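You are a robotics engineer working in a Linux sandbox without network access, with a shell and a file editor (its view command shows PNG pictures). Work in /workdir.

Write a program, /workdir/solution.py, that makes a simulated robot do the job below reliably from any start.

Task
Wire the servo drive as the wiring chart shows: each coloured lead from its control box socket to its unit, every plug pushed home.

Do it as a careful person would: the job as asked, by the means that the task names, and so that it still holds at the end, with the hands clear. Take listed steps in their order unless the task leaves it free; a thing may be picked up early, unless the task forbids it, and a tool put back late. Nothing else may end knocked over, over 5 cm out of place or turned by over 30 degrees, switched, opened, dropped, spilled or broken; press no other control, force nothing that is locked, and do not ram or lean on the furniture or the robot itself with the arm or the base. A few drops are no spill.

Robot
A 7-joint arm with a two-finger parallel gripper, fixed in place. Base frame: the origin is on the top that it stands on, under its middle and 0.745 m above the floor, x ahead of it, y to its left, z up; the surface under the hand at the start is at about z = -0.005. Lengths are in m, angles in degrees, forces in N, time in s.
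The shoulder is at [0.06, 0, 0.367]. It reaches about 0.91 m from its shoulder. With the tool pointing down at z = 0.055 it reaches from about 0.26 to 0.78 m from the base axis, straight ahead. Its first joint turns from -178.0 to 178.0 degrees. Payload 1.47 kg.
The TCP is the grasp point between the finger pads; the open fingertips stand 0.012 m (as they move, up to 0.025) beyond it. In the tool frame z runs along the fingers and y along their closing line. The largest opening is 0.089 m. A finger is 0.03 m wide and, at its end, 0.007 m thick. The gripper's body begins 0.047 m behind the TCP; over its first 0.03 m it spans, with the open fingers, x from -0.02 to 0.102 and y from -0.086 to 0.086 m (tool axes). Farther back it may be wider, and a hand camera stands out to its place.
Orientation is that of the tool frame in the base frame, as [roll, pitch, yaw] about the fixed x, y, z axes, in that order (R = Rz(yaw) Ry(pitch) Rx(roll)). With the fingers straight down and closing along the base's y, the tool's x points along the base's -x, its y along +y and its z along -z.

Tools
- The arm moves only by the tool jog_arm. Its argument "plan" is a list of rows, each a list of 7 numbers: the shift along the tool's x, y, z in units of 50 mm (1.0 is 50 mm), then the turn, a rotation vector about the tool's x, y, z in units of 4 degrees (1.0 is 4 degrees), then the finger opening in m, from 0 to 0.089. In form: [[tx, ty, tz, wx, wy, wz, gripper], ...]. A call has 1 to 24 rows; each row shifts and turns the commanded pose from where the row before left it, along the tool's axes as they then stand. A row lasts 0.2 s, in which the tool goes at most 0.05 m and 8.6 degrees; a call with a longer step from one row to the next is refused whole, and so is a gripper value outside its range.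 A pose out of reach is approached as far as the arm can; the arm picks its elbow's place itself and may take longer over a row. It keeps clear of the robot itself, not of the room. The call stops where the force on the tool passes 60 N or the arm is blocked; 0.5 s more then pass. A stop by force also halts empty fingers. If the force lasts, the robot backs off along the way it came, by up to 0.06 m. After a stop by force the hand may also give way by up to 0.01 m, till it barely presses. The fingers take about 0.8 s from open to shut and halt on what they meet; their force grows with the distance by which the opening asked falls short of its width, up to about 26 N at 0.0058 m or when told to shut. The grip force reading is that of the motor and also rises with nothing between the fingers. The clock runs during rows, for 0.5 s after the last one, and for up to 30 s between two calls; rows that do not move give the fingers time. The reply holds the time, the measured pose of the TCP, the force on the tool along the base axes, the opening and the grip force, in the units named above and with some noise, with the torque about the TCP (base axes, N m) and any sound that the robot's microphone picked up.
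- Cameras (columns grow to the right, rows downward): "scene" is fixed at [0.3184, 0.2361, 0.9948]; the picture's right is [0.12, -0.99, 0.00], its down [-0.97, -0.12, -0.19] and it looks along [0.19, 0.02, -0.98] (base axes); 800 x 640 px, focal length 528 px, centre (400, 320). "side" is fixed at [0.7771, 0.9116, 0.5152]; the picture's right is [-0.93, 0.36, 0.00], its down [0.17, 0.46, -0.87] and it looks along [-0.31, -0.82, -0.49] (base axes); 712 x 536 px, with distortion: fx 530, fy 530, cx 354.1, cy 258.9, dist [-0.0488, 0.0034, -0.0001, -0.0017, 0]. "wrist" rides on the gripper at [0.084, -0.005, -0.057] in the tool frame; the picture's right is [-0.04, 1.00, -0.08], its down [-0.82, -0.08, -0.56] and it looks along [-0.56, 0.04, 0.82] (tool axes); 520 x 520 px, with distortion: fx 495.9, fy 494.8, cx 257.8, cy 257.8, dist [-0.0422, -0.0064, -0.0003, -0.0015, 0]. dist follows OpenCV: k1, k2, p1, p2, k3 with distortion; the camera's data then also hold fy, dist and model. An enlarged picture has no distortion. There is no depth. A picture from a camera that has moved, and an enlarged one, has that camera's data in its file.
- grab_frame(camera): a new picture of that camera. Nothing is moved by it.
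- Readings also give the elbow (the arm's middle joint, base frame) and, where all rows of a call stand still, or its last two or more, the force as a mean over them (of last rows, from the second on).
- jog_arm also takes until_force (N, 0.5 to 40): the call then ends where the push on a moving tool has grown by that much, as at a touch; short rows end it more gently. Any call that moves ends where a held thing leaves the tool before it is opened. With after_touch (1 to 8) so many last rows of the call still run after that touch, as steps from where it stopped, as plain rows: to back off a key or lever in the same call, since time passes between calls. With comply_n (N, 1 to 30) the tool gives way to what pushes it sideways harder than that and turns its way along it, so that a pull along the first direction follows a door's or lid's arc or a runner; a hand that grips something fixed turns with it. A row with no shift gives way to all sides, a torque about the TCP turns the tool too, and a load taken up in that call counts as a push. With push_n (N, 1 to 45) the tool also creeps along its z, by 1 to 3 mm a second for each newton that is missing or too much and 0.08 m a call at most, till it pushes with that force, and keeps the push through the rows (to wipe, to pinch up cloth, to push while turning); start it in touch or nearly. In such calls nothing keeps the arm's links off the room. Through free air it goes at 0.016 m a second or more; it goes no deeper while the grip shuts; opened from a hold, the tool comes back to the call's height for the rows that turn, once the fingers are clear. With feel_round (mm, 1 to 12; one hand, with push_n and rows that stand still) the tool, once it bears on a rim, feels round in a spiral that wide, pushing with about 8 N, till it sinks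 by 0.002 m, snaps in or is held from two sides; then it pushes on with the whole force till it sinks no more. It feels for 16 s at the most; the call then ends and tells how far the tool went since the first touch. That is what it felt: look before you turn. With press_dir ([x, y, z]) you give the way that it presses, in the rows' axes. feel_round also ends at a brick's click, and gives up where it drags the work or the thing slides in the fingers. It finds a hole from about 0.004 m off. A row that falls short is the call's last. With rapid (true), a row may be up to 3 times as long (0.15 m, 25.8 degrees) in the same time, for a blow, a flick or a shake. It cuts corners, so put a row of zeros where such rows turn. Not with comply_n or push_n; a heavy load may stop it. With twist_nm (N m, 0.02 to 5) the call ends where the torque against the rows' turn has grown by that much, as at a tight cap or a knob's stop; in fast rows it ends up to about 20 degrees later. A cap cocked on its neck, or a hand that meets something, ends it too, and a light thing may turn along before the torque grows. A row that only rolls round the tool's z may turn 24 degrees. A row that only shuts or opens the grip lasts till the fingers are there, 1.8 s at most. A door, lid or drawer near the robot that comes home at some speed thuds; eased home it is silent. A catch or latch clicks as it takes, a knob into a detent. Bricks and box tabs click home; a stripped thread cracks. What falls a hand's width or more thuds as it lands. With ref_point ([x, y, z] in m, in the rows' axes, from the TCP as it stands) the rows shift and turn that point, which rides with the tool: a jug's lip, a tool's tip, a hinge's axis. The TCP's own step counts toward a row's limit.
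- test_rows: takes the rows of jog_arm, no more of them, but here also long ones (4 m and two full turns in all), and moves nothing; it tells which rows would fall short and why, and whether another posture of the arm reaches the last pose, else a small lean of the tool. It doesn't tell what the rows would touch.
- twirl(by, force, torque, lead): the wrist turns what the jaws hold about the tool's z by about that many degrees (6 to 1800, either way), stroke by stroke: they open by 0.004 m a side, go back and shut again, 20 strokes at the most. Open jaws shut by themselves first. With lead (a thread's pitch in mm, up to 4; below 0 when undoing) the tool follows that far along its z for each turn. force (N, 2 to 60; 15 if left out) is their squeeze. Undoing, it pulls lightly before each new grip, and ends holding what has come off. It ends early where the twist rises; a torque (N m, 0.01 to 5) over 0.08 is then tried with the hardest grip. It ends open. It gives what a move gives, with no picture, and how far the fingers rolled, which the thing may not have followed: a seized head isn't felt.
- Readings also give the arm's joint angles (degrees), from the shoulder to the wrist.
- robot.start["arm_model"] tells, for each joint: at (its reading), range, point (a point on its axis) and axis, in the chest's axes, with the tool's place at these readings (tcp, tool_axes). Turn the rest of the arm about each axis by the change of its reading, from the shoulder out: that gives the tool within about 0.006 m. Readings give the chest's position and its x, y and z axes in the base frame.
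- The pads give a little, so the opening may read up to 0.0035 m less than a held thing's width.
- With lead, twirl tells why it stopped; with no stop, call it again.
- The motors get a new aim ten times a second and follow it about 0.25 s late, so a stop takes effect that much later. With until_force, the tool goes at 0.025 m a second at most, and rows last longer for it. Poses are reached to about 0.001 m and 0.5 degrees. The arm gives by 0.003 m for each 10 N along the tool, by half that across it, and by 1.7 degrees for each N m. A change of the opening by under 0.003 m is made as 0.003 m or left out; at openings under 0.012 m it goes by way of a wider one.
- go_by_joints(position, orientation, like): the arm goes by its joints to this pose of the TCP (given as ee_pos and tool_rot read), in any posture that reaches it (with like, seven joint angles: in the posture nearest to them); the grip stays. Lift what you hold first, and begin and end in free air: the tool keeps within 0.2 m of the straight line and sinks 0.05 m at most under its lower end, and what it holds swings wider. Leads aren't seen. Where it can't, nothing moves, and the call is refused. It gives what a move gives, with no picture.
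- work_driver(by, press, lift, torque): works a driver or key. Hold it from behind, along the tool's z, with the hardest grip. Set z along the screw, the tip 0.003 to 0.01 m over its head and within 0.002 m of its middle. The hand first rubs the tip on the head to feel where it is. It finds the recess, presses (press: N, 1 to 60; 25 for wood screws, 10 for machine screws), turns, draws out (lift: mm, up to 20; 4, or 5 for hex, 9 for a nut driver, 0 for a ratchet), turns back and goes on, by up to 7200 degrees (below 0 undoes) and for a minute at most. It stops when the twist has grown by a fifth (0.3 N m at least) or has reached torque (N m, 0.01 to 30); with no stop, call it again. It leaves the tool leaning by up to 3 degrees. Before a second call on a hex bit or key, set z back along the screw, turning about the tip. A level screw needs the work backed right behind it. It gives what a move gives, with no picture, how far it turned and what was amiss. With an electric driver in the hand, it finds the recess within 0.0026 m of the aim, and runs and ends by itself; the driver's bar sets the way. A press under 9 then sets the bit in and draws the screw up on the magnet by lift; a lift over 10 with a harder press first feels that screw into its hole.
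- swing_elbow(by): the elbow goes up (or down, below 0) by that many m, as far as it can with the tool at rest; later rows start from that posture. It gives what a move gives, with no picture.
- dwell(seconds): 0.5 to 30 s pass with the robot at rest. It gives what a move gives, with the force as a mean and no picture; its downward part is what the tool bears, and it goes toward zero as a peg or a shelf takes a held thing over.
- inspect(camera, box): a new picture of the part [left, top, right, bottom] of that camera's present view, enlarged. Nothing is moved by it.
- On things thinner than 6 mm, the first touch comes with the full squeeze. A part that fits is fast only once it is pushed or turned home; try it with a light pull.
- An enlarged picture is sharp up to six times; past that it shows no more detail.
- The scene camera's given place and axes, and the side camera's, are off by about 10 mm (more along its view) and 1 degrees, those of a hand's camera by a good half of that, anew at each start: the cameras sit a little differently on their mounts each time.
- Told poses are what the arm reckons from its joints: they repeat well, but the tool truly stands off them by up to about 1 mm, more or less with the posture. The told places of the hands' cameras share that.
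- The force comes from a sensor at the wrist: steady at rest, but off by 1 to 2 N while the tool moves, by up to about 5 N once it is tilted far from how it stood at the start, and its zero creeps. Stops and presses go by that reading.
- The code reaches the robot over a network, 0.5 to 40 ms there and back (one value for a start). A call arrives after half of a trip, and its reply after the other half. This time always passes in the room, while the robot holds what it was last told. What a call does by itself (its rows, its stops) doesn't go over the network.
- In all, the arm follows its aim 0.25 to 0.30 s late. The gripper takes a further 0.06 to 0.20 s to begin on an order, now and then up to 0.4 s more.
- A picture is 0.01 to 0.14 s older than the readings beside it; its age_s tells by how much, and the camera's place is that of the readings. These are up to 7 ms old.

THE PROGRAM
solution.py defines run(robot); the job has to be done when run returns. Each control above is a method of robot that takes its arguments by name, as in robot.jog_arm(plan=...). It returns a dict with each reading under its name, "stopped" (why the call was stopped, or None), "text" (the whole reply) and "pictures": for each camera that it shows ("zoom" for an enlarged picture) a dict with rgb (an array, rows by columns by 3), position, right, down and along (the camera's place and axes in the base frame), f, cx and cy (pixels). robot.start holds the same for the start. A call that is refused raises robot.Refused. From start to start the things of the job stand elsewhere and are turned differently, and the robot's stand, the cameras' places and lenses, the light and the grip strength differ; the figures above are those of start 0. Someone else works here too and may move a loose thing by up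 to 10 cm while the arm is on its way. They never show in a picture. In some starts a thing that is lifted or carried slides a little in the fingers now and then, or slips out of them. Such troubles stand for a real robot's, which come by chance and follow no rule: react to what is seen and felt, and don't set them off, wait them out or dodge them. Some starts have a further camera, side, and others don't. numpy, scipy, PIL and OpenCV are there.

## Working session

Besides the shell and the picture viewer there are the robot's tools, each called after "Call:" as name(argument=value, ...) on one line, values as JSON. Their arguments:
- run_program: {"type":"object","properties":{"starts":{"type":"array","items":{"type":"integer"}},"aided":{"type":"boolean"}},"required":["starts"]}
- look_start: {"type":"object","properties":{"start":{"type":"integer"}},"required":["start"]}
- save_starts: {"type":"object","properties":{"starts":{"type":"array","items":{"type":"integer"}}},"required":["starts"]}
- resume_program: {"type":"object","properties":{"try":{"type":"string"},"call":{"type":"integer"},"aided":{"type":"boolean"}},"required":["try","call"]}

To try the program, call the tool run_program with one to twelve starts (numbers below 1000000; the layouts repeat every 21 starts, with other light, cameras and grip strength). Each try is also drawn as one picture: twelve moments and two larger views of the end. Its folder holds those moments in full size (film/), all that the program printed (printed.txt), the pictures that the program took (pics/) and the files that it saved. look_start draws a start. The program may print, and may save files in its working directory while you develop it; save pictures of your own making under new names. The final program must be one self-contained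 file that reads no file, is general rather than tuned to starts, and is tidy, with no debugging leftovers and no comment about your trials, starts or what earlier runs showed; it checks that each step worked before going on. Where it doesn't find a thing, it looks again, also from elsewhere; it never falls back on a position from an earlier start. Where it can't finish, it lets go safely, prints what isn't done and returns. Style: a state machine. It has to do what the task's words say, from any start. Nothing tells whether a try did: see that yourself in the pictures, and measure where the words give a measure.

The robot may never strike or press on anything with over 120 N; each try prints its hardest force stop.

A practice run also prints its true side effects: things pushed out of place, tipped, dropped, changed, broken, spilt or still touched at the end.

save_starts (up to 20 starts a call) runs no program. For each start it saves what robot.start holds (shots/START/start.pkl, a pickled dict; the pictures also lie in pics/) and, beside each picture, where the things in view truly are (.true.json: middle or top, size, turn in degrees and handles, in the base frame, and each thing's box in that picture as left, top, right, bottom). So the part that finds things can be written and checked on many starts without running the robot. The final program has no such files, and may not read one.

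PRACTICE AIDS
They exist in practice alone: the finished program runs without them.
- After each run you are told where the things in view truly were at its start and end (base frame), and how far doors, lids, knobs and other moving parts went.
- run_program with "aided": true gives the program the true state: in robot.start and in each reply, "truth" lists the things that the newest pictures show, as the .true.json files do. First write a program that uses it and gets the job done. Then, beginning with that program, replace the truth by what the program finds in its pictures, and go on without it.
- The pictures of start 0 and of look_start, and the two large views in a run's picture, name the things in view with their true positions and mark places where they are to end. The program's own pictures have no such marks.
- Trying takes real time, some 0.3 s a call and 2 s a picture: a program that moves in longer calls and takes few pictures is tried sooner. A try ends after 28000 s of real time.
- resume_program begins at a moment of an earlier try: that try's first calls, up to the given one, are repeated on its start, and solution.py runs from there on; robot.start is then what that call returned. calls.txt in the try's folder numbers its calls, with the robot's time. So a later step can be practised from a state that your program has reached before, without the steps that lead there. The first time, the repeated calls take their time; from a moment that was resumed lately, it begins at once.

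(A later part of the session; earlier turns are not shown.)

Call:
run_program(starts=[1008,1009,1010,1011,1012,1013,1014,1015,1016,1017,1018])

```text
start 1008: the program ran to its end; ended at 920 s after 465 calls; force stops 0; side effects: none; picture: runs/028_start1008/film.png
truly, at the start (base frame, m): red lead middle [0.375, 0.219, -0.001]; red plug middle [0.486, 0.279, 0.003], turned -89.0 degrees; red plug middle [0.461, 0.111, 0.003], turned -116.0 degrees; blue lead middle [0.518, 0.465, -0.003]; blue plug middle [0.639, 0.49, 0.003], turned -114.0 degrees; blue plug middle [0.571, 0.336, 0.003], turned -134.0 degrees; green lead middle [0.442, 0.285, -0.003]; green plug middle [0.561, 0.288, 0.003], turned -119.0 degrees; green plug middle [0.504, 0.183, 0.003], turned -119.0 degrees; yellow lead middle [0.33, 0.096, -0.003]; yellow plug middle [0.462, 0.047, 0.003], turned -132.0 degrees; yellow plug middle [0.335, 0.0, 0.003], turned -112.0 degrees
truly, at the end (base frame, m): red lead middle [0.621, 0.304, 0.022]; red plug middle [0.759, 0.332, 0.037], turned -129.0 degrees; red plug middle [0.62, 0.159, 0.037], turned -128.0 degrees; blue lead middle [0.564, 0.247, 0.015]; blue plug middle [0.687, 0.243, 0.037], turned -129.0 degrees; blue plug middle [0.594, 0.126, 0.037], turned -128.0 degrees; green lead middle [0.422, 0.039, 0.025]; green plug middle [0.568, 0.094, 0.037], turned -128.0 degrees; green plug middle [0.402, -0.112, 0.037], turned -127.0 degrees; yellow lead middle [0.431, 0.086, 0.015]; yellow plug middle [0.542, 0.062, 0.037], turned -129.0 degrees; yellow plug middle [0.474, -0.022, 0.038], turned -129.0 degrees; wiring chart middle [0.738, -0.015, 0.192], turned -135.0 degrees
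All four leads are wired.

start 1009: the program ran to its end; ended at 1944 s after 1025 calls; force stops 0; side effects: none; picture: runs/028_start1009/film.png
truly, at the start (base frame, m): red lead middle [0.193, -0.48, -0.002]; red plug middle [0.32, -0.486, 0.004], turned -128.0 degrees; red plug middle [0.254, -0.557, 0.004], turned -97.0 degrees; blue lead middle [0.182, -0.116, -0.002]; blue plug middle [0.291, -0.171, 0.004], turned -144.0 degrees; blue plug middle [0.19, -0.233, 0.004], turned -164.0 degrees; green lead middle [0.163, -0.382, -0.002]; green plug middle [0.253, -0.341, 0.004], turned -85.0 degrees; green plug middle [0.275, -0.376, 0.004], turned -63.0 degrees; yellow lead middle [0.195, -0.67, -0.002]; yellow plug middle [0.297, -0.684, 0.004], turned -134.0 degrees; yellow plug middle [0.272, -0.765, 0.004], turned -118.0 degrees
truly, at the end (base frame, m): red lead middle [0.259, -0.28, 0.024]; red plug middle [0.358, -0.174, 0.041], turned -94.0 degrees; red plug middle [0.344, -0.393, 0.04], turned -94.0 degrees; blue lead middle [0.247, -0.356, 0.023]; blue plug middle [0.341, -0.437, 0.04], turned 86.0 degrees; blue plug middle [0.351, -0.289, 0.04], turned 86.0 degrees; green lead middle [0.248, -0.608, 0.029]; green plug middle [0.338, -0.481, 0.04], turned -94.0 degrees; green plug middle [0.321, -0.743, 0.04], turned -94.0 degrees; yellow lead middle [0.229, -0.577, 0.018]; yellow plug middle [0.335, -0.524, 0.04], turned -95.0 degrees; yellow plug middle [0.328, -0.628, 0.04], turned -94.0 degrees; wiring chart middle [0.539, -0.578, 0.203], turned -88.0 degrees
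push_again: the fingers don't hold the lead
check_plug: the blue plug is not seen in its socket
push_again: the fingers don't hold the lead
push_again: the fingers don't hold the lead
push_again: the fingers don't hold the lead
All four leads are wired.

start 1010: the program ran to its end; ended at 1056 s after 515 calls; force stops 0; side effects: none; picture: runs/028_start1010/film.png
truly, at the start (base frame, m): red lead middle [0.111, -0.511, 0.0]; red plug middle [0.212, -0.411, 0.004], turned -57.0 degrees; red plug middle [0.211, -0.582, 0.004], turned -96.0 degrees; blue lead middle [0.211, -0.15, -0.001]; blue plug middle [0.345, -0.12, 0.004], turned -117.0 degrees; blue plug middle [0.265, -0.248, 0.004], turned -91.0 degrees; green lead middle [0.187, -0.407, -0.001]; green plug middle [0.304, -0.386, 0.004], turned -107.0 degrees; green plug middle [0.275, -0.432, 0.004], turned -70.0 degrees; yellow lead middle [0.047, -0.636, -0.001]; yellow plug middle [0.164, -0.61, 0.004], turned -103.0 degrees; yellow plug middle [0.13, -0.721, 0.004], turned -121.0 degrees
truly, at the end (base frame, m): red lead middle [0.249, -0.278, 0.024]; red plug middle [0.35, -0.177, 0.041], turned -95.0 degrees; red plug middle [0.331, -0.396, 0.04], turned -95.0 degrees; blue lead middle [0.234, -0.354, 0.017]; blue plug middle [0.34, -0.292, 0.041], turned -95.0 degrees; blue plug middle [0.328, -0.439, 0.041], turned -95.0 degrees; green lead middle [0.232, -0.607, 0.031]; green plug middle [0.324, -0.483, 0.041], turned -95.0 degrees; green plug middle [0.302, -0.745, 0.041], turned -95.0 degrees; yellow lead middle [0.215, -0.577, 0.019]; yellow plug middle [0.32, -0.526, 0.04], turned -95.0 degrees; yellow plug middle [0.312, -0.631, 0.04], turned -95.0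 degrees; wiring chart middle [0.549, -0.45, 0.212], turned -95.0 degrees
All four leads are wired.

start 1011: the program ran to its end; ended at 1006 s after 503 calls; force stops 0; side effects: none; picture: runs/028_start1011/film.png
truly, at the start (base frame, m): red lead middle [0.234, -0.527, 0.003]; red plug middle [0.337, -0.466, 0.007], turned -87.0 degrees; red plug middle [0.341, -0.585, 0.007], turned -90.0 degrees; blue lead middle [0.222, -0.234, 0.001]; blue plug middle [0.314, -0.157, 0.007], turned -97.0 degrees; blue plug middle [0.32, -0.353, 0.007], turned -128.0 degrees; green lead middle [0.213, -0.479, 0.003]; green plug middle [0.315, -0.427, 0.007], turned -106.0 degrees; green plug middle [0.311, -0.563, 0.007], turned -94.0 degrees; yellow lead middle [0.145, -0.552, 0.004]; yellow plug middle [0.249, -0.503, 0.008], turned -107.0 degrees; yellow plug middle [0.236, -0.662, 0.007], turned -118.0 degrees
truly, at the end (base frame, m): red lead middle [0.291, -0.256, 0.034]; red plug middle [0.379, -0.364, 0.044], turned 88.0 degrees; red plug middle [0.387, -0.145, 0.044], turned 87.0 degrees; blue lead middle [0.281, -0.331, 0.02]; blue plug middle [0.383, -0.26, 0.044], turned -92.0 degrees; blue plug middle [0.377, -0.408, 0.043], turned -92.0 degrees; green lead middle [0.29, -0.582, 0.034]; green plug middle [0.376, -0.452, 0.044], turned -93.0 degrees; green plug middle [0.366, -0.715, 0.044], turned -93.0 degrees; yellow lead middle [0.27, -0.556, 0.02]; yellow plug middle [0.374, -0.496, 0.043], turned -92.0 degrees; yellow plug middle [0.37, -0.6, 0.044], turned -92.0 degrees; wiring chart middle [0.583, -0.422, 0.218], turned -91.0 degrees
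All four leads are wired.

start 1012: the program ran to its end; ended at 1209 s after 545 calls; force stops 0; side effects: none; picture: runs/028_start1012/film.png
truly, at the start (base frame, m): red lead middle [0.315, 0.063, -0.005]; red plug middle [0.427, 0.106, -0.001], turned -99.0 degrees; red plug middle [0.406, -0.014, 0.0], turned -99.0 degrees; blue lead middle [0.505, 0.397, -0.006]; blue plug middle [0.602, 0.318, -0.001], turned -157.0 degrees; blue plug middle [0.521, 0.314, -0.001], turned -115.0 degrees; green lead middle [0.487, 0.181, -0.006]; green plug middle [0.611, 0.217, -0.001], turned -99.0 degrees; green plug middle [0.564, 0.123, -0.001], turned -76.0 degrees; yellow lead middle [0.287, -0.006, -0.005]; yellow plug middle [0.388, -0.07, -0.001], turned -152.0 degrees; yellow plug middle [0.282, -0.125, -0.001], turned -153.0 degrees; wiring chart middle [0.703, -0.075, 0.202], turned -135.0 degrees
truly, at the end (base frame, m): red lead middle [0.585, 0.213, 0.019]; red plug middle [0.726, 0.233, 0.034], turned -132.0 degrees; red plug middle [0.575, 0.069, 0.034], turned -133.0 degrees; blue lead middle [0.528, 0.165, 0.011]; blue plug middle [0.648, 0.149, 0.033], turned -133.0 degrees; blue plug middle [0.547, 0.039, 0.033], turned -133.0 degrees; green lead middle [0.371, -0.036, 0.014]; green plug middle [0.519, 0.009, 0.033], turned -132.0 degrees; green plug middle [0.339, -0.185, 0.033], turned -133.0 degrees; yellow lead middle [0.379, 0.007, 0.013]; yellow plug middle [0.491, -0.021, 0.034], turned -133.0 degrees; yellow plug middle [0.417, -0.101, 0.033], turned -131.0 degrees; wiring chart middle [0.703, -0.075, 0.202], turned -135.0 degrees
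All four leads are wired.

start 1013: the program ran to its end; ended at 879 s after 453 calls; force stops 0; side effects: none; picture: runs/028_start1013/film.png
truly, at the start (base frame, m): red lead middle [0.244, -0.536, -0.006]; red plug middle [0.337, -0.459, -0.001], turned -80.0 degrees; red plug middle [0.358, -0.577, -0.001], turned -80.0 degrees; blue lead middle [0.238, -0.205, -0.006]; blue plug middle [0.301, -0.132, -0.001], turned -49.0 degrees; blue plug middle [0.352, -0.172, -0.001], turned -55.0 degrees; green lead middle [0.259, -0.313, -0.005]; green plug middle [0.345, -0.265, -0.001], turned -105.0 degrees; green plug middle [0.378, -0.381, -0.001], turned -101.0 degrees; yellow lead middle [0.259, -0.587, -0.005]; yellow plug middle [0.347, -0.52, -0.001], turned -93.0 degrees; yellow plug middle [0.377, -0.656, -0.001], turned -99.0 degrees
truly, at the end (base frame, m): red lead middle [0.315, -0.247, 0.019]; red plug middle [0.398, -0.132, 0.036], turned -86.0 degrees; red plug middle [0.416, -0.351, 0.035], turned -86.0 degrees; blue lead middle [0.314, -0.32, 0.012]; blue plug middle [0.408, -0.247, 0.036], turned -85.0 degrees; blue plug middle [0.419, -0.394, 0.036], turned -86.0 degrees; green lead middle [0.353, -0.575, 0.024]; green plug middle [0.423, -0.438, 0.036], turned -86.0 degrees; green plug middle [0.444, -0.7, 0.035], turned -86.0 degrees; yellow lead middle [0.329, -0.544, 0.013]; yellow plug middle [0.426, -0.481, 0.036], turned -86.0 degrees; yellow plug middle [0.435, -0.586, 0.036], turned -85.0 degrees; wiring chart middle [0.626, -0.467, 0.206], turned -85.0 degrees
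All four leads are wired.

start 1014: the program ran to its end; ended at 1252 s after 659 calls; force stops 0; side effects: none; picture: runs/028_start1014/film.png
truly, at the start (base frame, m): red lead middle [0.486, -0.396, -0.004]; red plug middle [0.507, -0.29, 0.0], turned -43.0 degrees; red plug middle [0.593, -0.338, 0.0], turned -36.0 degrees; blue lead middle [0.347, -0.09, -0.005]; blue plug middle [0.401, 0.008, 0.0], turned -75.0 degrees; blue plug middle [0.475, -0.095, 0.0], turned -51.0 degrees; green lead middle [0.557, -0.239, -0.001]; green plug middle [0.522, -0.192, 0.0], turned -54.0 degrees; green plug middle [0.599, -0.225, 0.0], turned -27.0 degrees; yellow lead middle [0.558, -0.448, -0.005]; yellow plug middle [0.533, -0.317, 0.0], turned -20.0 degrees; yellow plug middle [0.679, -0.4, 0.0], turned -35.0 degrees; wiring chart middle [0.657, 0.047, 0.184], turned -45.0 degrees
truly, at the end (base frame, m): red lead middle [0.37, -0.075, 0.019]; red plug middle [0.367, 0.066, 0.035], turned -50.0 degrees; red plug middle [0.513, -0.1, 0.035], turned -49.0 degrees; blue lead middle [0.416, -0.14, 0.012]; blue plug middle [0.443, -0.02, 0.035], turned -49.0 degrees; blue plug middle [0.541, -0.132, 0.035], turned -49.0 degrees; green lead middle [0.692, -0.323, 0.038]; green plug middle [0.692, -0.342, 0.001], turned -172.0 degrees; green plug middle [0.744, -0.362, 0.035], turned 132.0 degrees; yellow lead middle [0.556, -0.304, 0.013]; yellow plug middle [0.597, -0.195, 0.035], turned -49.0 degrees; yellow plug middle [0.667, -0.275, 0.035], turned -49.0 degrees
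pick: the fingers don't hold the lead
lay_out: the lead has caught on something
survey: no lead is seen that can be gripped
survey: no lead is seen that can be gripped
survey: no lead is seen that can be gripped
survey: no lead is seen that can be gripped
survey: no lead is seen that can be gripped
survey: no lead is seen that can be gripped
survey: no lead is seen that can be gripped
survey: no lead is seen that can be gripped
survey: no lead is seen that can be gripped
survey: no lead is seen that can be gripped
survey: no lead is seen that can be gripped
survey: no lead is seen that can be gripped
survey: no lead is seen that can be gripped
survey: no lead is seen that can be gripped
survey: no lead is seen that can be gripped
survey: no lead is seen that can be gripped
survey: no lead is seen that can be gripped
survey: no lead is seen that can be gripped
survey: no lead is seen that can be gripped
survey: no lead is seen that can be gripped
survey: no lead is seen that can be gripped
survey: no lead is seen that can be gripped
survey: no lead is seen that can be gripped
survey: no lead is seen that can be gripped
Not done, not home at both ends: green.

start 1015: the program ran to its end; ended at 919 s after 444 calls; force stops 0; side effects: none; picture: runs/028_start1015/film.png
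truly, at the start (base frame, m): red lead middle [0.22, -0.475, -0.007]; red plug middle [0.324, -0.444, -0.002], turned -122.0 degrees; red plug middle [0.305, -0.577, -0.002], turned -101.0 degrees; blue lead middle [0.209, -0.134, -0.007]; blue plug middle [0.311, -0.152, -0.002], turned -138.0 degrees; blue plug middle [0.273, -0.238, -0.002], turned -122.0 degrees; green lead middle [0.244, -0.457, -0.006]; green plug middle [0.319, -0.353, -0.002], turned -65.0 degrees; green plug middle [0.365, -0.533, -0.002], turned -102.0 degrees; yellow lead middle [0.195, -0.593, -0.007]; yellow plug middle [0.312, -0.629, -0.002], turned -120.0 degrees; yellow plug middle [0.248, -0.67, -0.002], turned -107.0 degrees; wiring chart middle [0.601, -0.442, 0.182], turned -91.0 degrees
truly, at the end (base frame, m): red lead middle [0.291, -0.23, 0.016]; red plug middle [0.381, -0.119, 0.033], turned -89.0 degrees; red plug middle [0.383, -0.341, 0.032], turned -91.0 degrees; blue lead middle [0.284, -0.307, 0.01]; blue plug middle [0.382, -0.233, 0.032], turned -90.0 degrees; blue plug middle [0.383, -0.383, 0.033], turned -90.0 degrees; green lead middle [0.304, -0.557, 0.021]; green plug middle [0.383, -0.424, 0.033], turned -90.0 degrees; green plug middle [0.385, -0.688, 0.033], turned -90.0 degrees; yellow lead middle [0.283, -0.517, 0.011]; yellow plug middle [0.383, -0.466, 0.033], turned -89.0 degrees; yellow plug middle [0.384, -0.573, 0.033], turned -90.0 degrees; wiring chart middle [0.601, -0.442, 0.182], turned -91.0 degrees
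All four leads are wired.

start 1016: the program ran to its end; ended at 1021 s after 494 calls; force stops 0; side effects: none; picture: runs/028_start1016/film.png
truly, at the start (base frame, m): red lead middle [0.489, 0.174, 0.0]; red plug middle [0.587, 0.101, 0.004], turned -155.0 degrees; red plug middle [0.479, 0.059, 0.004], turned -159.0 degrees; blue lead middle [0.654, 0.274, -0.001]; blue plug middle [0.774, 0.276, 0.004], turned -119.0 degrees; blue plug middle [0.718, 0.173, 0.004], turned -118.0 degrees; green lead middle [0.533, 0.158, -0.001]; green plug middle [0.664, 0.165, 0.004], turned -116.0 degrees; green plug middle [0.583, 0.051, 0.004], turned -117.0 degrees; yellow lead middle [0.305, -0.185, -0.001]; yellow plug middle [0.431, -0.152, 0.004], turned -98.0 degrees; yellow plug middle [0.377, -0.274, 0.004], turned -104.0 degrees
truly, at the end (base frame, m): red lead middle [0.689, 0.163, 0.016]; red plug middle [0.831, 0.164, 0.04], turned -140.0 degrees; red plug middle [0.661, 0.025, 0.04], turned -140.0 degrees; blue lead middle [0.623, 0.123, 0.017]; blue plug middle [0.742, 0.092, 0.04], turned -140.0 degrees; blue plug middle [0.628, -0.003, 0.04], turned -141.0 degrees; green lead middle [0.441, -0.05, 0.033]; green plug middle [0.594, -0.03, 0.04], turned -140.0 degrees; green plug middle [0.391, -0.197, 0.04], turned -140.0 degrees; yellow lead middle [0.455, -0.013, 0.022]; yellow plug middle [0.479, -0.124, 0.04], turned 40.0 degrees; yellow plug middle [0.561, -0.057, 0.039], turned 40.0 degrees; wiring chart middle [0.754, -0.137, 0.212], turned -140.0 degrees
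All four leads are wired.

start 1017: the program ran to its end; ended at 922 s after 473 calls; force stops 0; side effects: none; picture: runs/028_start1017/film.png
truly, at the start (base frame, m): red lead middle [0.096, -0.408, -0.005]; red plug middle [0.191, -0.363, -0.001], turned -112.0 degrees; red plug middle [0.202, -0.488, -0.001], turned -104.0 degrees; blue lead middle [0.117, -0.174, -0.006]; blue plug middle [0.229, -0.134, -0.001], turned -97.0 degrees; blue plug middle [0.212, -0.23, -0.001], turned -90.0 degrees; green lead middle [0.026, -0.349, -0.006]; green plug middle [0.133, -0.28, -0.001], turned -84.0 degrees; green plug middle [0.123, -0.39, -0.001], turned -72.0 degrees; yellow lead middle [0.011, -0.635, -0.006]; yellow plug middle [0.114, -0.599, -0.001], turned -90.0 degrees; yellow plug middle [0.115, -0.696, -0.001], turned -110.0 degrees; wiring chart middle [0.454, -0.455, 0.203], turned -97.0 degrees
truly, at the end (base frame, m): red lead middle [0.174, -0.294, 0.016]; red plug middle [0.276, -0.194, 0.034], turned -96.0 degrees; red plug middle [0.252, -0.414, 0.034], turned -96.0 degrees; blue lead middle [0.157, -0.37, 0.012]; blue plug middle [0.263, -0.308, 0.034], turned -96.0 degrees; blue plug middle [0.247, -0.456, 0.034], turned -97.0 degrees; green lead middle [0.148, -0.62, 0.024]; green plug middle [0.242, -0.497, 0.035], turned -97.0 degrees; green plug middle [0.213, -0.76, 0.034], turned -97.0 degrees; yellow lead middle [0.131, -0.583, 0.013]; yellow plug middle [0.238, -0.539, 0.034], turned -96.0 degrees; yellow plug middle [0.226, -0.646, 0.034], turned -96.0 degrees; wiring chart middle [0.454, -0.455, 0.203], turned -97.0 degrees
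All four leads are wired.

start 1018: the program ran to its end; ended at 1193 s after 665 calls; force stops 0; side effects: none; picture: runs/028_start1018/film.png
truly, at the start (base frame, m): red lead middle [0.672, 0.214, 0.001]; red plug middle [0.609, 0.317, 0.007], turned 2.0 degrees; red plug middle [0.729, 0.321, 0.007], turned 2.0 degrees; blue lead middle [0.307, 0.078, 0.001]; blue plug middle [0.183, 0.104, 0.007], turned 46.0 degrees; blue plug middle [0.293, 0.208, 0.007], turned 40.0 degrees; green lead middle [0.463, 0.126, 0.001]; green plug middle [0.392, 0.209, 0.007], turned 11.0 degrees; green plug middle [0.471, 0.242, 0.007], turned 14.0 degrees; yellow lead middle [0.804, -0.005, 0.001]; yellow plug middle [0.687, 0.049, 0.007], turned 48.0 degrees; yellow plug middle [0.838, 0.126, 0.007], turned 10.0 degrees; wiring chart middle [0.535, 0.482, 0.202], turned -2.0 degrees; binding reel middle [0.069, 0.558, 0.011], turned -12.0 degrees
truly, at the end (base frame, m): red lead middle [0.356, 0.182, 0.013]; red plug middle [0.252, 0.268, 0.008], turned 13.0 degrees; red plug middle [0.432, 0.293, 0.043], turned -4.0 degrees; blue lead middle [0.393, 0.195, 0.022]; blue plug middle [0.328, 0.3, 0.043], turned -4.0 degrees; blue plug middle [0.476, 0.29, 0.043], turned -4.0 degrees; green lead middle [0.459, 0.123, 0.001]; green plug middle [0.391, 0.206, 0.007], turned 8.0 degrees; green plug middle [0.471, 0.242, 0.007], turned 13.0 degrees; yellow lead middle [0.808, -0.013, 0.001]; yellow plug middle [0.689, 0.028, 0.007], turned 49.0 degrees; yellow plug middle [0.838, 0.126, 0.007], turned 10.0 degrees
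carry: the arm can't take the plug to its socket from here
carry: the arm can't take the plug to its socket from here
carry: the arm can't take the plug to its socket from here
carry: the arm can't take the plug to its socket from here
carry: the arm can't take the plug to its socket from here
carry: the arm can't take the plug to its socket from here
carry: the arm can't take the plug to its socket from here
carry: the arm can't take the plug to its socket from here
carry: the arm can't take the plug to its socket from here
carry: the arm can't take the plug to its socket from here
carry: the arm can't take the plug to its socket from here
carry: the arm can't take the plug to its socket from here
carry: the arm can't take the plug to its socket from here
carry: the arm can't take the plug to its socket from here
find_hole: the arm fell short
carry: the arm can't take the plug to its socket from here
carry: the arm can't take the plug to its socket from here
carry: the arm can't take the plug to its socket from here
Not done, not home at both ends: red, yellow, green.
```

```bash
cd /workdir && sed -n 400,900p solution.py
```

```text
# ----------------------------------------------------------------------------------------------- room to move

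def finger_boxes(opening):
    """The fingers as boxes (low and high corner) in the tool's axes."""
    tip, inner = TIP - 0.0125 * (opening / WIDE) ** 3, opening / 2
    parts = [(0.015, 0.007, -0.025, tip), (0.011, 0.012, -0.025, tip - 0.004), (0.014, 0.02, -0.047, tip - 0.036),
             (0.008, 0.042, -0.085, tip - 0.055)]
    return [((-x, side * inner, top), (x, side * (inner + thick), end))
            for x, thick, top, end in parts for side in (-1, 1)]


@cache
def hand_points(opening):
    """Points that fill the fingers, the gripper's body, its camera and the wrist, in the tool's axes."""
    body = [((-0.02, -0.05, -0.08), (0.02, 0.05, -0.047)), ((-0.03, -0.05, -0.1), (0.03, 0.05, -0.08)),
            ((-0.04, -0.05, -0.29), (0.04, 0.05, -0.1)), ((-0.056, -0.02, -0.125), (-0.03, 0.02, -0.082)),
            ((0.075, -0.02, -0.085), (0.112, 0.02, -0.047))]
    return np.array([point for low, high in finger_boxes(opening) + body for point in
                     product(*(np.linspace(a, b, int(abs(b - a) / 0.025) + 2) for a, b in zip(low, high)))])


def distance_to(boxes, points):
    """Each point's distance from the nearest of the boxes, which are given as (frame, low corner, high corner)."""
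    distance = np.full(np.shape(points)[:-1], np.inf)
    for frame, low, high in boxes:
        local = frame.local(points)
        distance = np.minimum(distance, norm(np.maximum(np.maximum(low - local, local - high), 0)))
    return distance


class Room:
    """What the hand has to keep clear of, as boxes."""

    def __init__(self, row, unit_places):
        base = Frame(np.zeros(3), 90.0)
        self.table = row.origin[2]
        self.bodies = [(row, (-0.093, 0, 0), (0.093, UNIT_DEPTH, BOX_HEIGHT + 0.004))]
        self.bodies += [(row, (u - 0.042, 0, 0), (u + 0.042, UNIT_DEPTH, 0.076)) for u in unit_places]
        self.fittings = [(row, (u - half, 0.005, 0.07), (u + half, UNIT_DEPTH, top))
                         for u in unit_places for half, top in ((0.047, 0.135), (0.02, 0.17))]
        self.stand = [(base, (-0.145, -0.13, -0.02), (0.14, 0.225, 0.102)), (base, (-0.04, -0.1, 0), (0.16, 0.1, 0.45))]
        self.chart = [(row, (-0.45, 0.09, 0), (0.45, 0.5, 0.42)), (row, (-2, 0.2, 0), (2, 1, 2))]
        self.plugs = {}

    @property
    def boxes(self):
        return self.bodies + self.fittings + self.stand + self.chart + list(self.plugs.values())

    def add_plug(self, socket, frame):
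        self.plugs[socket] = frame, (-PLUG_RADIUS, -BODY - BOOT, -PLUG_RADIUS), (PLUG_RADIUS, 0, PLUG_RADIUS)

    def clearance(self, poses, opening):
        hand = hand_points(opening)
        points = np.array([pose.world(hand) for pose in poses])
        over_table = points[:, hand[:, 2] < -0.02, 2].min() - self.table
        return min(distance_to(self.boxes, points).min(), over_table)


def solids(boxes, margin=0.0):
    return [frame.world(corners(np.array(low) - margin, np.array(high) + margin)) for frame, low, high in boxes]


# --------------------------------------------------------------------------------------------------- the leads

def colour_masks(view):
    """For each lead colour, the mask of its pixels. The grey that fills most of the picture gives the white balance."""
    rgb = cv2.GaussianBlur(view.rgb.astype(np.float32), (0, 0), 0.6)
    value = rgb.max(2)
    grey = rgb[(value >= np.percentile(value, 35)) & (np.ptp(rgb, axis=2) < 0.3 * value)]
    if len(grey) > 100:
        rgb *= np.float32(150) / np.median(grey, 0)
    hue, saturation, value = cv2.split(cv2.cvtColor(rgb, cv2.COLOR_RGB2HSV))
    vivid = (saturation > np.maximum(0.2, 0.5 * cv2.dilate(saturation, disc(4)))) & (saturation * value > 14)
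    bands = {"red": (355, 24), "yellow": (47, 22), "green": (132, 42), "blue": (220, 30)}
    return {colour: vivid & (abs(wrap(hue - middle)) < half) for colour, (middle, half) in bands.items()}


def disc(radius):
    size = 2 * max(1, int(round(radius))) + 1
    return cv2.getStructuringElement(cv2.MORPH_ELLIPSE, (size, size))


def morph(mask, operation, radius):
    return cv2.morphologyEx(mask.astype(np.uint8), operation, disc(radius)) > 0


def patches(mask):
    return ndimage.label(mask, np.ones((3, 3)))[0]


def prism(radius, back, front):
    """An eight-sided bar along the second axis, with a flat side down."""
    ring = np.array([toward(22.5 + 45 * i) for i in range(8)]) * radius / np.cos(np.pi / 8)
    return np.array([[x, end, z] for end in (back, front) for x, z, _ in ring])


@dataclass(frozen=True)
class Plug:
    """A loose plug. Its frame is at the middle of its body and heads along its pin."""
    colour: str
    frame: Frame
    length: float
    miss: float

    @property
    def tail(self):
        return self.frame.world([0, -self.length / 2 - BOOT, 0])

    def outline(self):
        """Points round it on the table."""
        half = self.length / 2
        sides = [(side * PLUG_RADIUS, along, 0) for side in (-1, 0, 1) for along in np.linspace(-half, half, 6)]
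        ends = [(side * 0.004, along, 0) for side in (-1, 1) for along in (half + PIN, half + PIN / 2, -half - BOOT)]
        return self.frame.world(sides + ends)


def fit_outline(view, mask, hidden, model, spread):
    """Fits a convex body, model(x) giving its corners, to the patch of the mask at model(0). The spread tells how
    far each x may stray. Gives x and the outline's mean miss in m, or None."""
    x = np.zeros(len(spread))
    scale = view.focal[0] / norm(model(x).mean(0) - view.eye)
    thick = morph(mask, cv2.MORPH_OPEN, 0.0032 * scale)
    thick = morph(thick, cv2.MORPH_DILATE, 0.0012 * scale) & mask
    unsure = morph(np.pad(hidden[1:-1, 1:-1], 1, constant_values=True), cv2.MORPH_DILATE, 2)
    directions = np.array([toward(angle)[:2] for angle in range(0, 360, 10)])
    for margin in (0.005, 0.002):
        pixels = np.argwhere(thick & morph(view.covered([model(x)]), cv2.MORPH_DILATE, margin * scale))[:, ::-1]
        if len(pixels) < (0.008 * scale) ** 2:
            return None
        extremes = pixels[np.argmax(pixels @ directions.T, 0)]
        sure = ~unsure[extremes[:, 1], extremes[:, 0]]
        if sure.sum() < 8:
            return None
        seen = (extremes * directions).sum(1) + 0.3

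        def misses(x):
            return ((view.project(model(x)) @ directions.T).max(0) - seen)[sure] / scale

        x = least_squares(lambda x: np.r_[misses(x) / 0.0008, x / spread], x, loss="soft_l1", x_scale=spread).x
    return x, float(np.abs(misses(x)).mean() + 0.001 * (1 - sure.mean()))


def plug_reach(view, colour, socket):
    """How far from a socket, given as a frame, a plug's coloured body meets its black boot; None without a plug."""
    step = 0.0002
    places = grid(socket.world([0, -0.035, BOOT_RADIUS]), -socket.axes[1], socket.axes[0], 0.036, 0.005, step)
    coloured = view.marks(places, colour_masks(view)[colour]).mean(0) > 0.7
    score = np.correlate(coloured, np.repeat([1 / 40, -1 / 20], [40, 20]))
    return -socket.local(places[0, score.argmax() + 40])[1] if score.max() > 0.5 else None


def plug_guesses(body, dark, known, step):
    """Row, column and turn of the plugs in a plan view: a coloured bar with a black boot and a cable behind it."""
    def patch(half_width, back, front):
        return np.array(list(product(np.linspace(-half_width, half_width, 5), np.linspace(back, front, 7))))

    sides = np.array(list(product((-0.012, 0.012), np.linspace(-0.013, 0.013, 7))))
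    parts = [(patch(0.0065, -0.013, 0.013), np.where(known, body, 0.5), 1.0), (sides, body, -0.4),
             (patch(0.006, 0.019, 0.025), body, -0.3), (patch(0.002, -0.023, -0.017), dark & known, 0.4),
             (patch(0.001, -0.034, -0.026), body, 0.2)]
    seeds = np.argwhere(ndimage.distance_transform_edt(body) * step > 0.0052)
    guesses = []
    while len(seeds) > 3 and len(guesses) < 2:
        scores = np.zeros((45, len(seeds)))
        for i, (points, image, weight) in product(range(45), parts):
            offsets = (points @ Frame(np.zeros(3), 90 + 8 * i).axes[:2, :2])[:, ::-1] / step
            cells = np.clip((seeds[:, None] + offsets).round().astype(int), 0, np.array(body.shape) - 1)
            scores[i] += weight * image[cells[..., 0], cells[..., 1]].mean(1)
        i, k = peak(scores)
        if scores[i, k] < 0.95:
            break
        guesses.append((*seeds[k], 8 * i))
        seeds = seeds[norm(seeds - seeds[k]) * step > 0.014]
    return guesses


class Table:
    """The loose plugs and the cables, as one or more pictures show them."""
    STEP = 0.001

    def __init__(self, views, row, room, middle, width, depth):
        self.plugs = []
        self.level = room.table + CABLE_RADIUS
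        places = grid(np.r_[middle[:2], self.level], *row.axes[:2], width, depth, self.STEP)
        nearest = np.full(places.shape[:2], np.inf)
        self.masks = {colour: np.zeros(places.shape[:2], bool) for colour in COLOURS}
        for view, hand in views:
            hidden = hand | view.covered(solids(room.bodies + list(room.plugs.values()), 0.003))
            masks = {colour: mask & ~hidden for colour, mask in colour_masks(view).items()}
            known = view.shows(places) & (row.local(places)[..., 1] < 0.075) & ~view.marks(places, hidden)
            plugs = self.find_plugs(view, masks, hidden, places + (PLUG_RADIUS - CABLE_RADIUS) * UP, known, row)
            self.plugs += plugs
            bodies = view.covered([plug.frame.world(prism(0.01, -0.018, 0.018)) for plug in plugs])
            off_centre = np.where(known, norm(view.project(places) - view.centre), np.inf)
            better = off_centre < nearest
            nearest[better] = off_centre[better]
            for colour in COLOURS:
                self.masks[colour][better] = self.slender(view.marks(places, masks[colour] & ~bodies))[better]
        found, self.plugs = sorted(self.plugs, key=lambda plug: plug.miss), []
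        for plug in found:
            if all(norm(plug.frame.origin - other.frame.origin) > 0.012 for other in self.plugs):
                self.plugs.append(plug)
        self.cables = {}
        for colour, mask in self.masks.items():
            labels = patches(mask)
            mask &= np.bincount(labels.ravel())[labels] > 30
            self.cables[colour] = places[::2, ::2][mask[::2, ::2]]

    def slender(self, mask):
        """A plan view without the patches that are too broad to be leads."""
        labels = patches(mask)
        broad = cv2.distanceTransform(mask.astype(np.uint8), cv2.DIST_L2, 3) * self.STEP > 0.022
        return mask & ~np.isin(labels, np.unique(labels[broad]))

    def find_plugs(self, view, masks, hidden, places, known, row):
        value = view.sample(places).max(2)
        dark = value < 0.45 * np.median(value[known]) if known.any() else known
        plugs = []
        for colour, mask in masks.items():
            body = self.slender(view.marks(places, mask) & known)
            for r, c, turn in plug_guesses(body, dark & ~body, known, self.STEP):
                def frame(x):
                    return Frame(places[r, c] + [x[0], x[1], 0], row.heading + wrap(turn + x[2]))

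                def model(x):
                    return frame(x).world(prism(PLUG_RADIUS + x[3], -(BODY + x[4]) / 2, (BODY + x[4]) / 2))

                fit = fit_outline(view, mask, hidden, model, np.array([0.01, 0.01, 15, 0.0005, 0.0015]))
                if fit and fit[1] < 0.0018:
                    plugs.append(Plug(colour, frame(fit[0]), BODY + fit[0][4], fit[1]))
        return plugs

    def loose(self, colour):
        return [plug for plug in self.plugs if plug.colour == colour][:2]

    def lies_on(self, upper, lower):
        """Whether one cable breaks the line of another."""
        mask = self.masks[lower]
        bridges = morph(mask, cv2.MORPH_DILATE, 6) & morph(self.masks[upper], cv2.MORPH_DILATE, 3)
        return len(np.unique(patches(mask | bridges)[mask])) < patches(mask).max()

    def follow(self, colour, start, direction):
        """Points along a cable, about a centimetre apart."""
        line = [np.r_[start[:2], self.level]]
        while len(line) < 40:
            offsets = self.cables[colour] - line[-1]
            distance = norm(offsets)
            ahead = (distance > 0.008) & (distance < 0.04) & (offsets @ direction > 0.8 * distance)
            if not ahead.any():
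                break
            step = offsets[ahead & (distance < distance[ahead].min() + 0.004)].mean(0)
            line.append(line[-1] + step)
            direction = step / norm(step)
        return line

    def stretch_at(self, colour, place, radius):
        """The middle and the direction of the stretch of a cable that is nearest to a place; None if none is near."""
        points = self.cables[colour]
        if not len(points) or norm((points - place)[:, :2]).min() > radius:
            return None
        points = points[norm(points - points[norm(points - place).argmin()]) < 0.015]
        return points.mean(0), np.linalg.svd(points - points.mean(0))[2][0]

    def line(self, colour):
        """As much of a cable as can be followed, from a plug's tail or else from its largest patch."""
        lines = [self.follow(colour, plug.tail, -plug.frame.axes[1]) for plug in self.loose(colour)]
        if max(map(len, lines), default=0) < 15 and len(self.cables[colour]):
            labels = patches(self.masks[colour])[::2, ::2]
            labels = labels[labels > 0]
            largest = self.cables[colour][labels == np.bincount(labels).argmax()]
            start, direction = self.stretch_at(colour, largest[len(largest) // 2], 0.01)
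            lines.append(self.follow(colour, start, -direction)[:0:-1] + self.follow(colour, start, direction))
        return np.reshape(max(lines, key=len, default=[]), (-1, 3))

    def points(self, colours):
        """Points of these leads' cables and loose plugs."""
        return np.concatenate([np.zeros((0, 3))] + [self.cables[colour] for colour in colours]
                              + [plug.outline() for plug in self.plugs if plug.colour in colours])


# --------------------------------------------------------------------------------------------------- the chart

def ink(grey, dark):
    """The upright strokes, dark or light, of a grey image."""
    image = cv2.GaussianBlur(np.log(grey + 10.0).astype(np.float32), (0, 0), 1.2)
    return (image - ndimage.gaussian_filter1d(image, 6, 1)) * (-1 if dark else 1)


def socket_label(view, row, socket, on_control_box):
    """The letter or name over a socket; None where the picture does not show it."""
    places = grid(socket + 0.021 * UP, row.axes[0], -UP, 0.018 if on_control_box else 0.07, 0.02, 0.0005)
    return ink(view.sample(places).mean(2), on_control_box) if view.shows(places).all() else None


def chart_bars(view, places):
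    """The chart's coloured bars from top to bottom, each as its colour and the places of its two ends."""
    step = norm(places[0, 1] - places[0, 0])
    bars = []
    for colour, mask in colour_masks(view).items():
        labels = patches(view.marks(places, mask))
        for n, (rows, columns) in enumerate(ndimage.find_objects(labels)):
            length = columns.stop - columns.start
            if not 0.08 < length * step < 0.28 or rows.stop - rows.start > 0.45 * length:
                continue
            cells = np.argwhere(labels == n + 1)
            along = (cells[:, 1] - columns.start) / length
            left, middle, right = (cells[abs(along - at) < 0.07] for at in (0.07, 0.5, 0.93))
            if min(len(left), len(right)) > 1.5 * len(middle):
                bars.append((colour, np.array([places[tuple(end.T)].mean(0) for end in (left, right)])))
    return sorted(bars, key=lambda bar: -bar[1][:, 2].mean())


def chart_lines(view, bars):
    """For each line of the chart, the letter to the left of its bar and the name to the right."""
    ends = np.array([[end, line] for line in range(len(bars)) for end in (0.07, 0.93)])
    to_pixels = cv2.findHomography(ends, view.project(np.concatenate([bar[1] for bar in bars])))[0]
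    grey = view.rgb.mean(2).astype(np.float32)

    def read(line, left, right):
        cells = np.stack(np.meshgrid(np.arange(left, right, 0.006), line + np.linspace(-0.6, 0.6, 60)), -1)
        pixels = cv2.perspectiveTransform(cells.astype(np.float32), to_pixels)
        return ink(cv2.remap(grey, pixels, None, cv2.INTER_LINEAR, borderMode=cv2.BORDER_REPLICATE), True)

    return [read(line, -0.36, 0.0) for line in range(4)], [read(line, 0.85, 1.85) for line in range(4)]


def likeness(printed, label):
    """How well the label, at the best of its sizes, matches a part of the printed image."""
    sizes = product(np.arange(0.45, 1.0, 0.02) * printed.shape[1], np.arange(0.4, 0.95, 0.17) * printed.shape[0])
    return max(cv2.matchTemplate(printed, cv2.resize(label, (int(width), int(height))), cv2.TM_CCOEFF_NORMED).max()
               for width, height in sizes)


def pair_up(printed, labels):
    """For each printed letter or name, the index of the socket that bears it; None where that is not clear."""
    alike = np.array([[max([likeness(line, label) for label in seen[-2:]], default=0) for seen in labels]
                      for line in printed])
    lines, choice = linear_sum_assignment(-alike)
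    return choice if np.sort(alike[lines, choice])[1] > 0.7 else None


# ------------------------------------------------------------------------------------------------- what to do

@dataclass(frozen=True)
class Move:
    """The hand grips a lead and takes it by its cable along a way, or by a plug into a socket.
    The homes are the poses that have the plug home, the best one first."""
    colour: str
    grip: Pose
    opening: float
    cost: float
    way: tuple = ()
    plug: Plug = None
    socket: int = None
    homes: tuple = ()


class Planner:
    """Finds the next move for the leads as they lie on the table.

    The leads are wired one after the other, and of each the end that is farther from the robot goes first. The other
    plug then swings out to the robot's side, where the wrist can turn it back without twisting the cable. A lead
    that lies badly for this, or would catch on another one, is first taken by its cable and laid out anew.
    The margin is the room that is left for what a closer look may change.
    """

    def __init__(self, job, table, margin=0.0):
        self.job, self.table, self.margin = job, table, margin
        self.arm, self.row, self.room, self.near = job.arm, job.row, job.room, job.near
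        self.loops = [self.loop(colour) for colour in job.wiring if not job.open_sockets(colour)]

    def loop(self, colour):
        """The box that a lead takes up once it is wired."""
        left, right = sorted(self.row.local(self.job.sockets[socket])[0] for socket in self.job.wiring[colour])
        depth = BODY + BOOT + (CABLE_LENGTH - 0.57 * (right - left)) / 2
        return self.row, (left, -depth, -1), (right, 0, 1)

    def anchor(self, socket):
        """The place on the table under the tail of the plug in a socket."""
        return self.row.world([self.row.local(self.job.sockets[socket])[0], -BODY - BOOT, 0])

    def others(self, colour):
        return self.table.points([other for other in COLOURS if other != colour])

    def fits(self, pose, opening):
        return (self.arm.reaches(pose, 0.012 + 2 * self.margin)
                and self.room.clearance([pose], opening) > 0.0022 + self.margin)

    def awkward(self, place):
        """By how much a place is too near to the robot or too far from it to be handy."""
        distance = gap(place, self.arm.shoulder)
        return max(0.0, 0.3 - distance, distance - 0.65)

    def hand_at(self, place, attitude, height, opening=0.0, ahead=0.0):
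        """The pose that has the place between the fingers, ahead of their middle, and their tips at a height."""
        pose = attitude.placing([-ahead, 0, TIP], place)
        lowest = min(pose.world(corners(*box))[:, 2].min() for box in finger_boxes(opening)[:2])
        return pose.shifted(pose.axes[:, 2] * (self.room.table + height - lowest) / pose.axes[2, 2])

    @staticmethod
    def in_jaws(points, pose, half_width):
        local = pose.local(points)
        return bool(np.any((abs(local[:, 0]) < 0.0175) & (abs(local[:, 1]) < half_width)))

    # Plugging in.

    def homes(self, plug, grip, socket):
        """The poses that have the gripped plug home. Little roll and a wrist at an easy distance are best."""
        front = grip.local(plug.frame.origin + plug.length / 2 * toward(grip.heading))
        poses = [Pose(grip.at, self.row.heading, grip.lean, roll).placing(front, self.job.sockets[socket])
                 for roll in range(-55, 56, 5)]
        poses.sort(key=lambda pose: abs(pose.roll) + 100 * abs(gap(self.arm.wrist(pose), self.arm.shoulder) - 0.5))
        return tuple(pose for pose in poses if self.arm.reaches(pose, 0.016) and self.fits(pose, 0.022))

    def plug_in(self, plug, socket):
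        """The best move that takes this plug to this socket, or None."""
        outward = self.near * (60 if socket == self.job.wiring[plug.colour][0] else -90)
        heading = self.row.heading + outward + wrap(plug.frame.heading - self.row.heading - outward)
        plugs = np.reshape([other.outline() for other in self.table.plugs if other is not plug], (-1, 3))
        cables = self.others(plug.colour)
        least_lean = LEAN if socket < 4 else UNIT_LEAN
        moves = []
        for skew, lean, roll in product((0, -8, 8, -16, 16), (least_lean, least_lean + 7), (0, -7, 7)):
            cost = abs(skew) / 8 + (lean - least_lean) / 5 + abs(roll) / 3
            opening = 0.024 + 0.0005 * abs(skew)
            attitude = Pose(plug.frame.origin, heading + skew, lean, roll)
            grip = self.hand_at(plug.frame.origin, attitude, 0.0007, opening, 0.009)
            if self.in_jaws(cables, grip, opening / 2 + 0.008):
                grip, cost = self.hand_at(plug.frame.origin, attitude, 0.004, opening, 0.009), cost + 12
            if not self.in_jaws(plugs, grip, opening / 2 + 0.012):
                moves.append(Move(plug.colour, grip, opening, cost, plug=plug, socket=socket))
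        for move in sorted(moves, key=lambda move: move.cost):
            homes = self.fits(move.grip, move.opening) and self.homes(plug, move.grip, socket)
            if homes:
                return replace(move, homes=homes)
        return None

    def first_end(self, colour):
        """The move that plugs in the first end of a loose lead, if the lead lies well for that."""
        plugs, line = self.table.loose(colour), self.table.line(colour)
        if len(plugs) < 2 or distance_to(self.loops, self.table.points([colour])).min() < 0.005:
            return None
        plugs.sort(key=lambda plug: gap(plug.tail, line[0]))
        bend = wrap(np.diff([heading_of(step) for step in np.diff(line, axis=0)])).sum()
        whole = lengths_along(line)[-1] > 0.93 * CABLE_LENGTH and gap(plugs[1].tail, line[-1]) < 0.02
        if not (whole and abs(bend) < 270) and self.job.layings[colour] < 2:
            return None
        ring = np.array([plugs[0].frame.origin, *line, plugs[1].frame.origin])
        first, second = plugs if self.near * np.cross(ring, np.roll(ring, -1, 0))[:, 2].sum() > 0 else plugs[::-1]
        socket = self.job.wiring[colour][0]
        offset = second.frame.origin - self.anchor(socket)
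        dragged = max(0.0, norm(offset) - CABLE_LENGTH)
        trail = second.frame.origin - np.linspace(0, dragged, 12)[:, None] * offset / norm(offset)
        if (self.near * offset @ self.row.axes[0] < 0.02 or distance_to(self.loops, trail).min() < 0.03
                or dragged > 0.03 and gap(trail, self.others(colour)) < 0.02):
            return None
        return self.plug_in(first, socket)

    def second_end(self, colour):
        """The move that plugs in the loose end of a half-wired lead, if that end is free."""
        for plug in self.table.loose(colour):
            if distance_to(self.loops, plug.outline()).min() > 0 or self.job.laid == colour:
                return self.plug_in(plug, *self.job.open_sockets(colour))
        return None

    # Laying out anew.

    def pinch_pose(self, place, direction, near_heading):
        """The most upright pose that pinches a stretch of cable, turned to near that heading; None if none fits."""
        middle = 180 + self.arm.azimuth(place)
        headings = [middle + wrap(heading_of(way * direction) - middle) for way in (1, -1)]
        heading = min(headings, key=lambda heading: abs(heading - near_heading) + 1000 * (abs(heading - middle) > 165))
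        poses = (self.hand_at(place, Pose(place, heading, lean), 0.0005) for lean in (0, 8, -8, 16, -16))
        return next((pose for pose in poses if self.fits(pose, PINCH)), None)

    def pinch(self, colour, line, wanted, near_heading, shunned=()):
        """A free pinch near the wanted length along the line, elsewhere at each try, and its index in the line.
        It is outside the shunned boxes if it can be."""
        things = np.concatenate([self.others(colour)] + [plug.outline() for plug in self.table.loose(colour)])
        lengths = lengths_along(line)
        wanted += (0.0, 0.025, -0.025, 0.05, 0.09)[self.job.layings[colour] % 5]
        pinches = []
        for i in range(1, len(line) - 1):
            pose = self.pinch_pose(line[i], line[i - 1] - line[i + 1], near_heading)
            nearby = np.concatenate([things, line[abs(lengths - lengths[i]) > 0.045]])
            if pose and not self.in_jaws(nearby, pose, 0.017):
                cost = abs(lengths[i] - wanted) + 2 * self.awkward(line[i]) + 0.004 * abs(pose.lean)
                cost += 0.02 * sum(self.in_jaws(nearby, pose, width) for width in (0.022, 0.03))
                cost += 0.3 * (distance_to(shunned, line[i]) < 0.005)
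                pinches.append((cost, pose, i))
        return min(pinches, key=lambda pinch: pinch[0], default=(None, None, None))[1:]

    def free_place(self, colour):
        """Where the middle between a loose lead's plugs is best laid, in the row's axes; not where it was just laid."""
        others = self.table.points(COLOURS) if self.job.laid == colour else self.others(colour)
        anchor = self.anchor(self.job.wiring[colour][0])

        def cost(middle):
            first, second, bight = self.row.world(middle + np.array([[-self.near * SPREAD, 0, 0],
                                                                    [self.near * SPREAD, 0, 0], [0, -0.16, 0]]))
            blocked = sum(map(self.awkward, (first, second, bight)))
```

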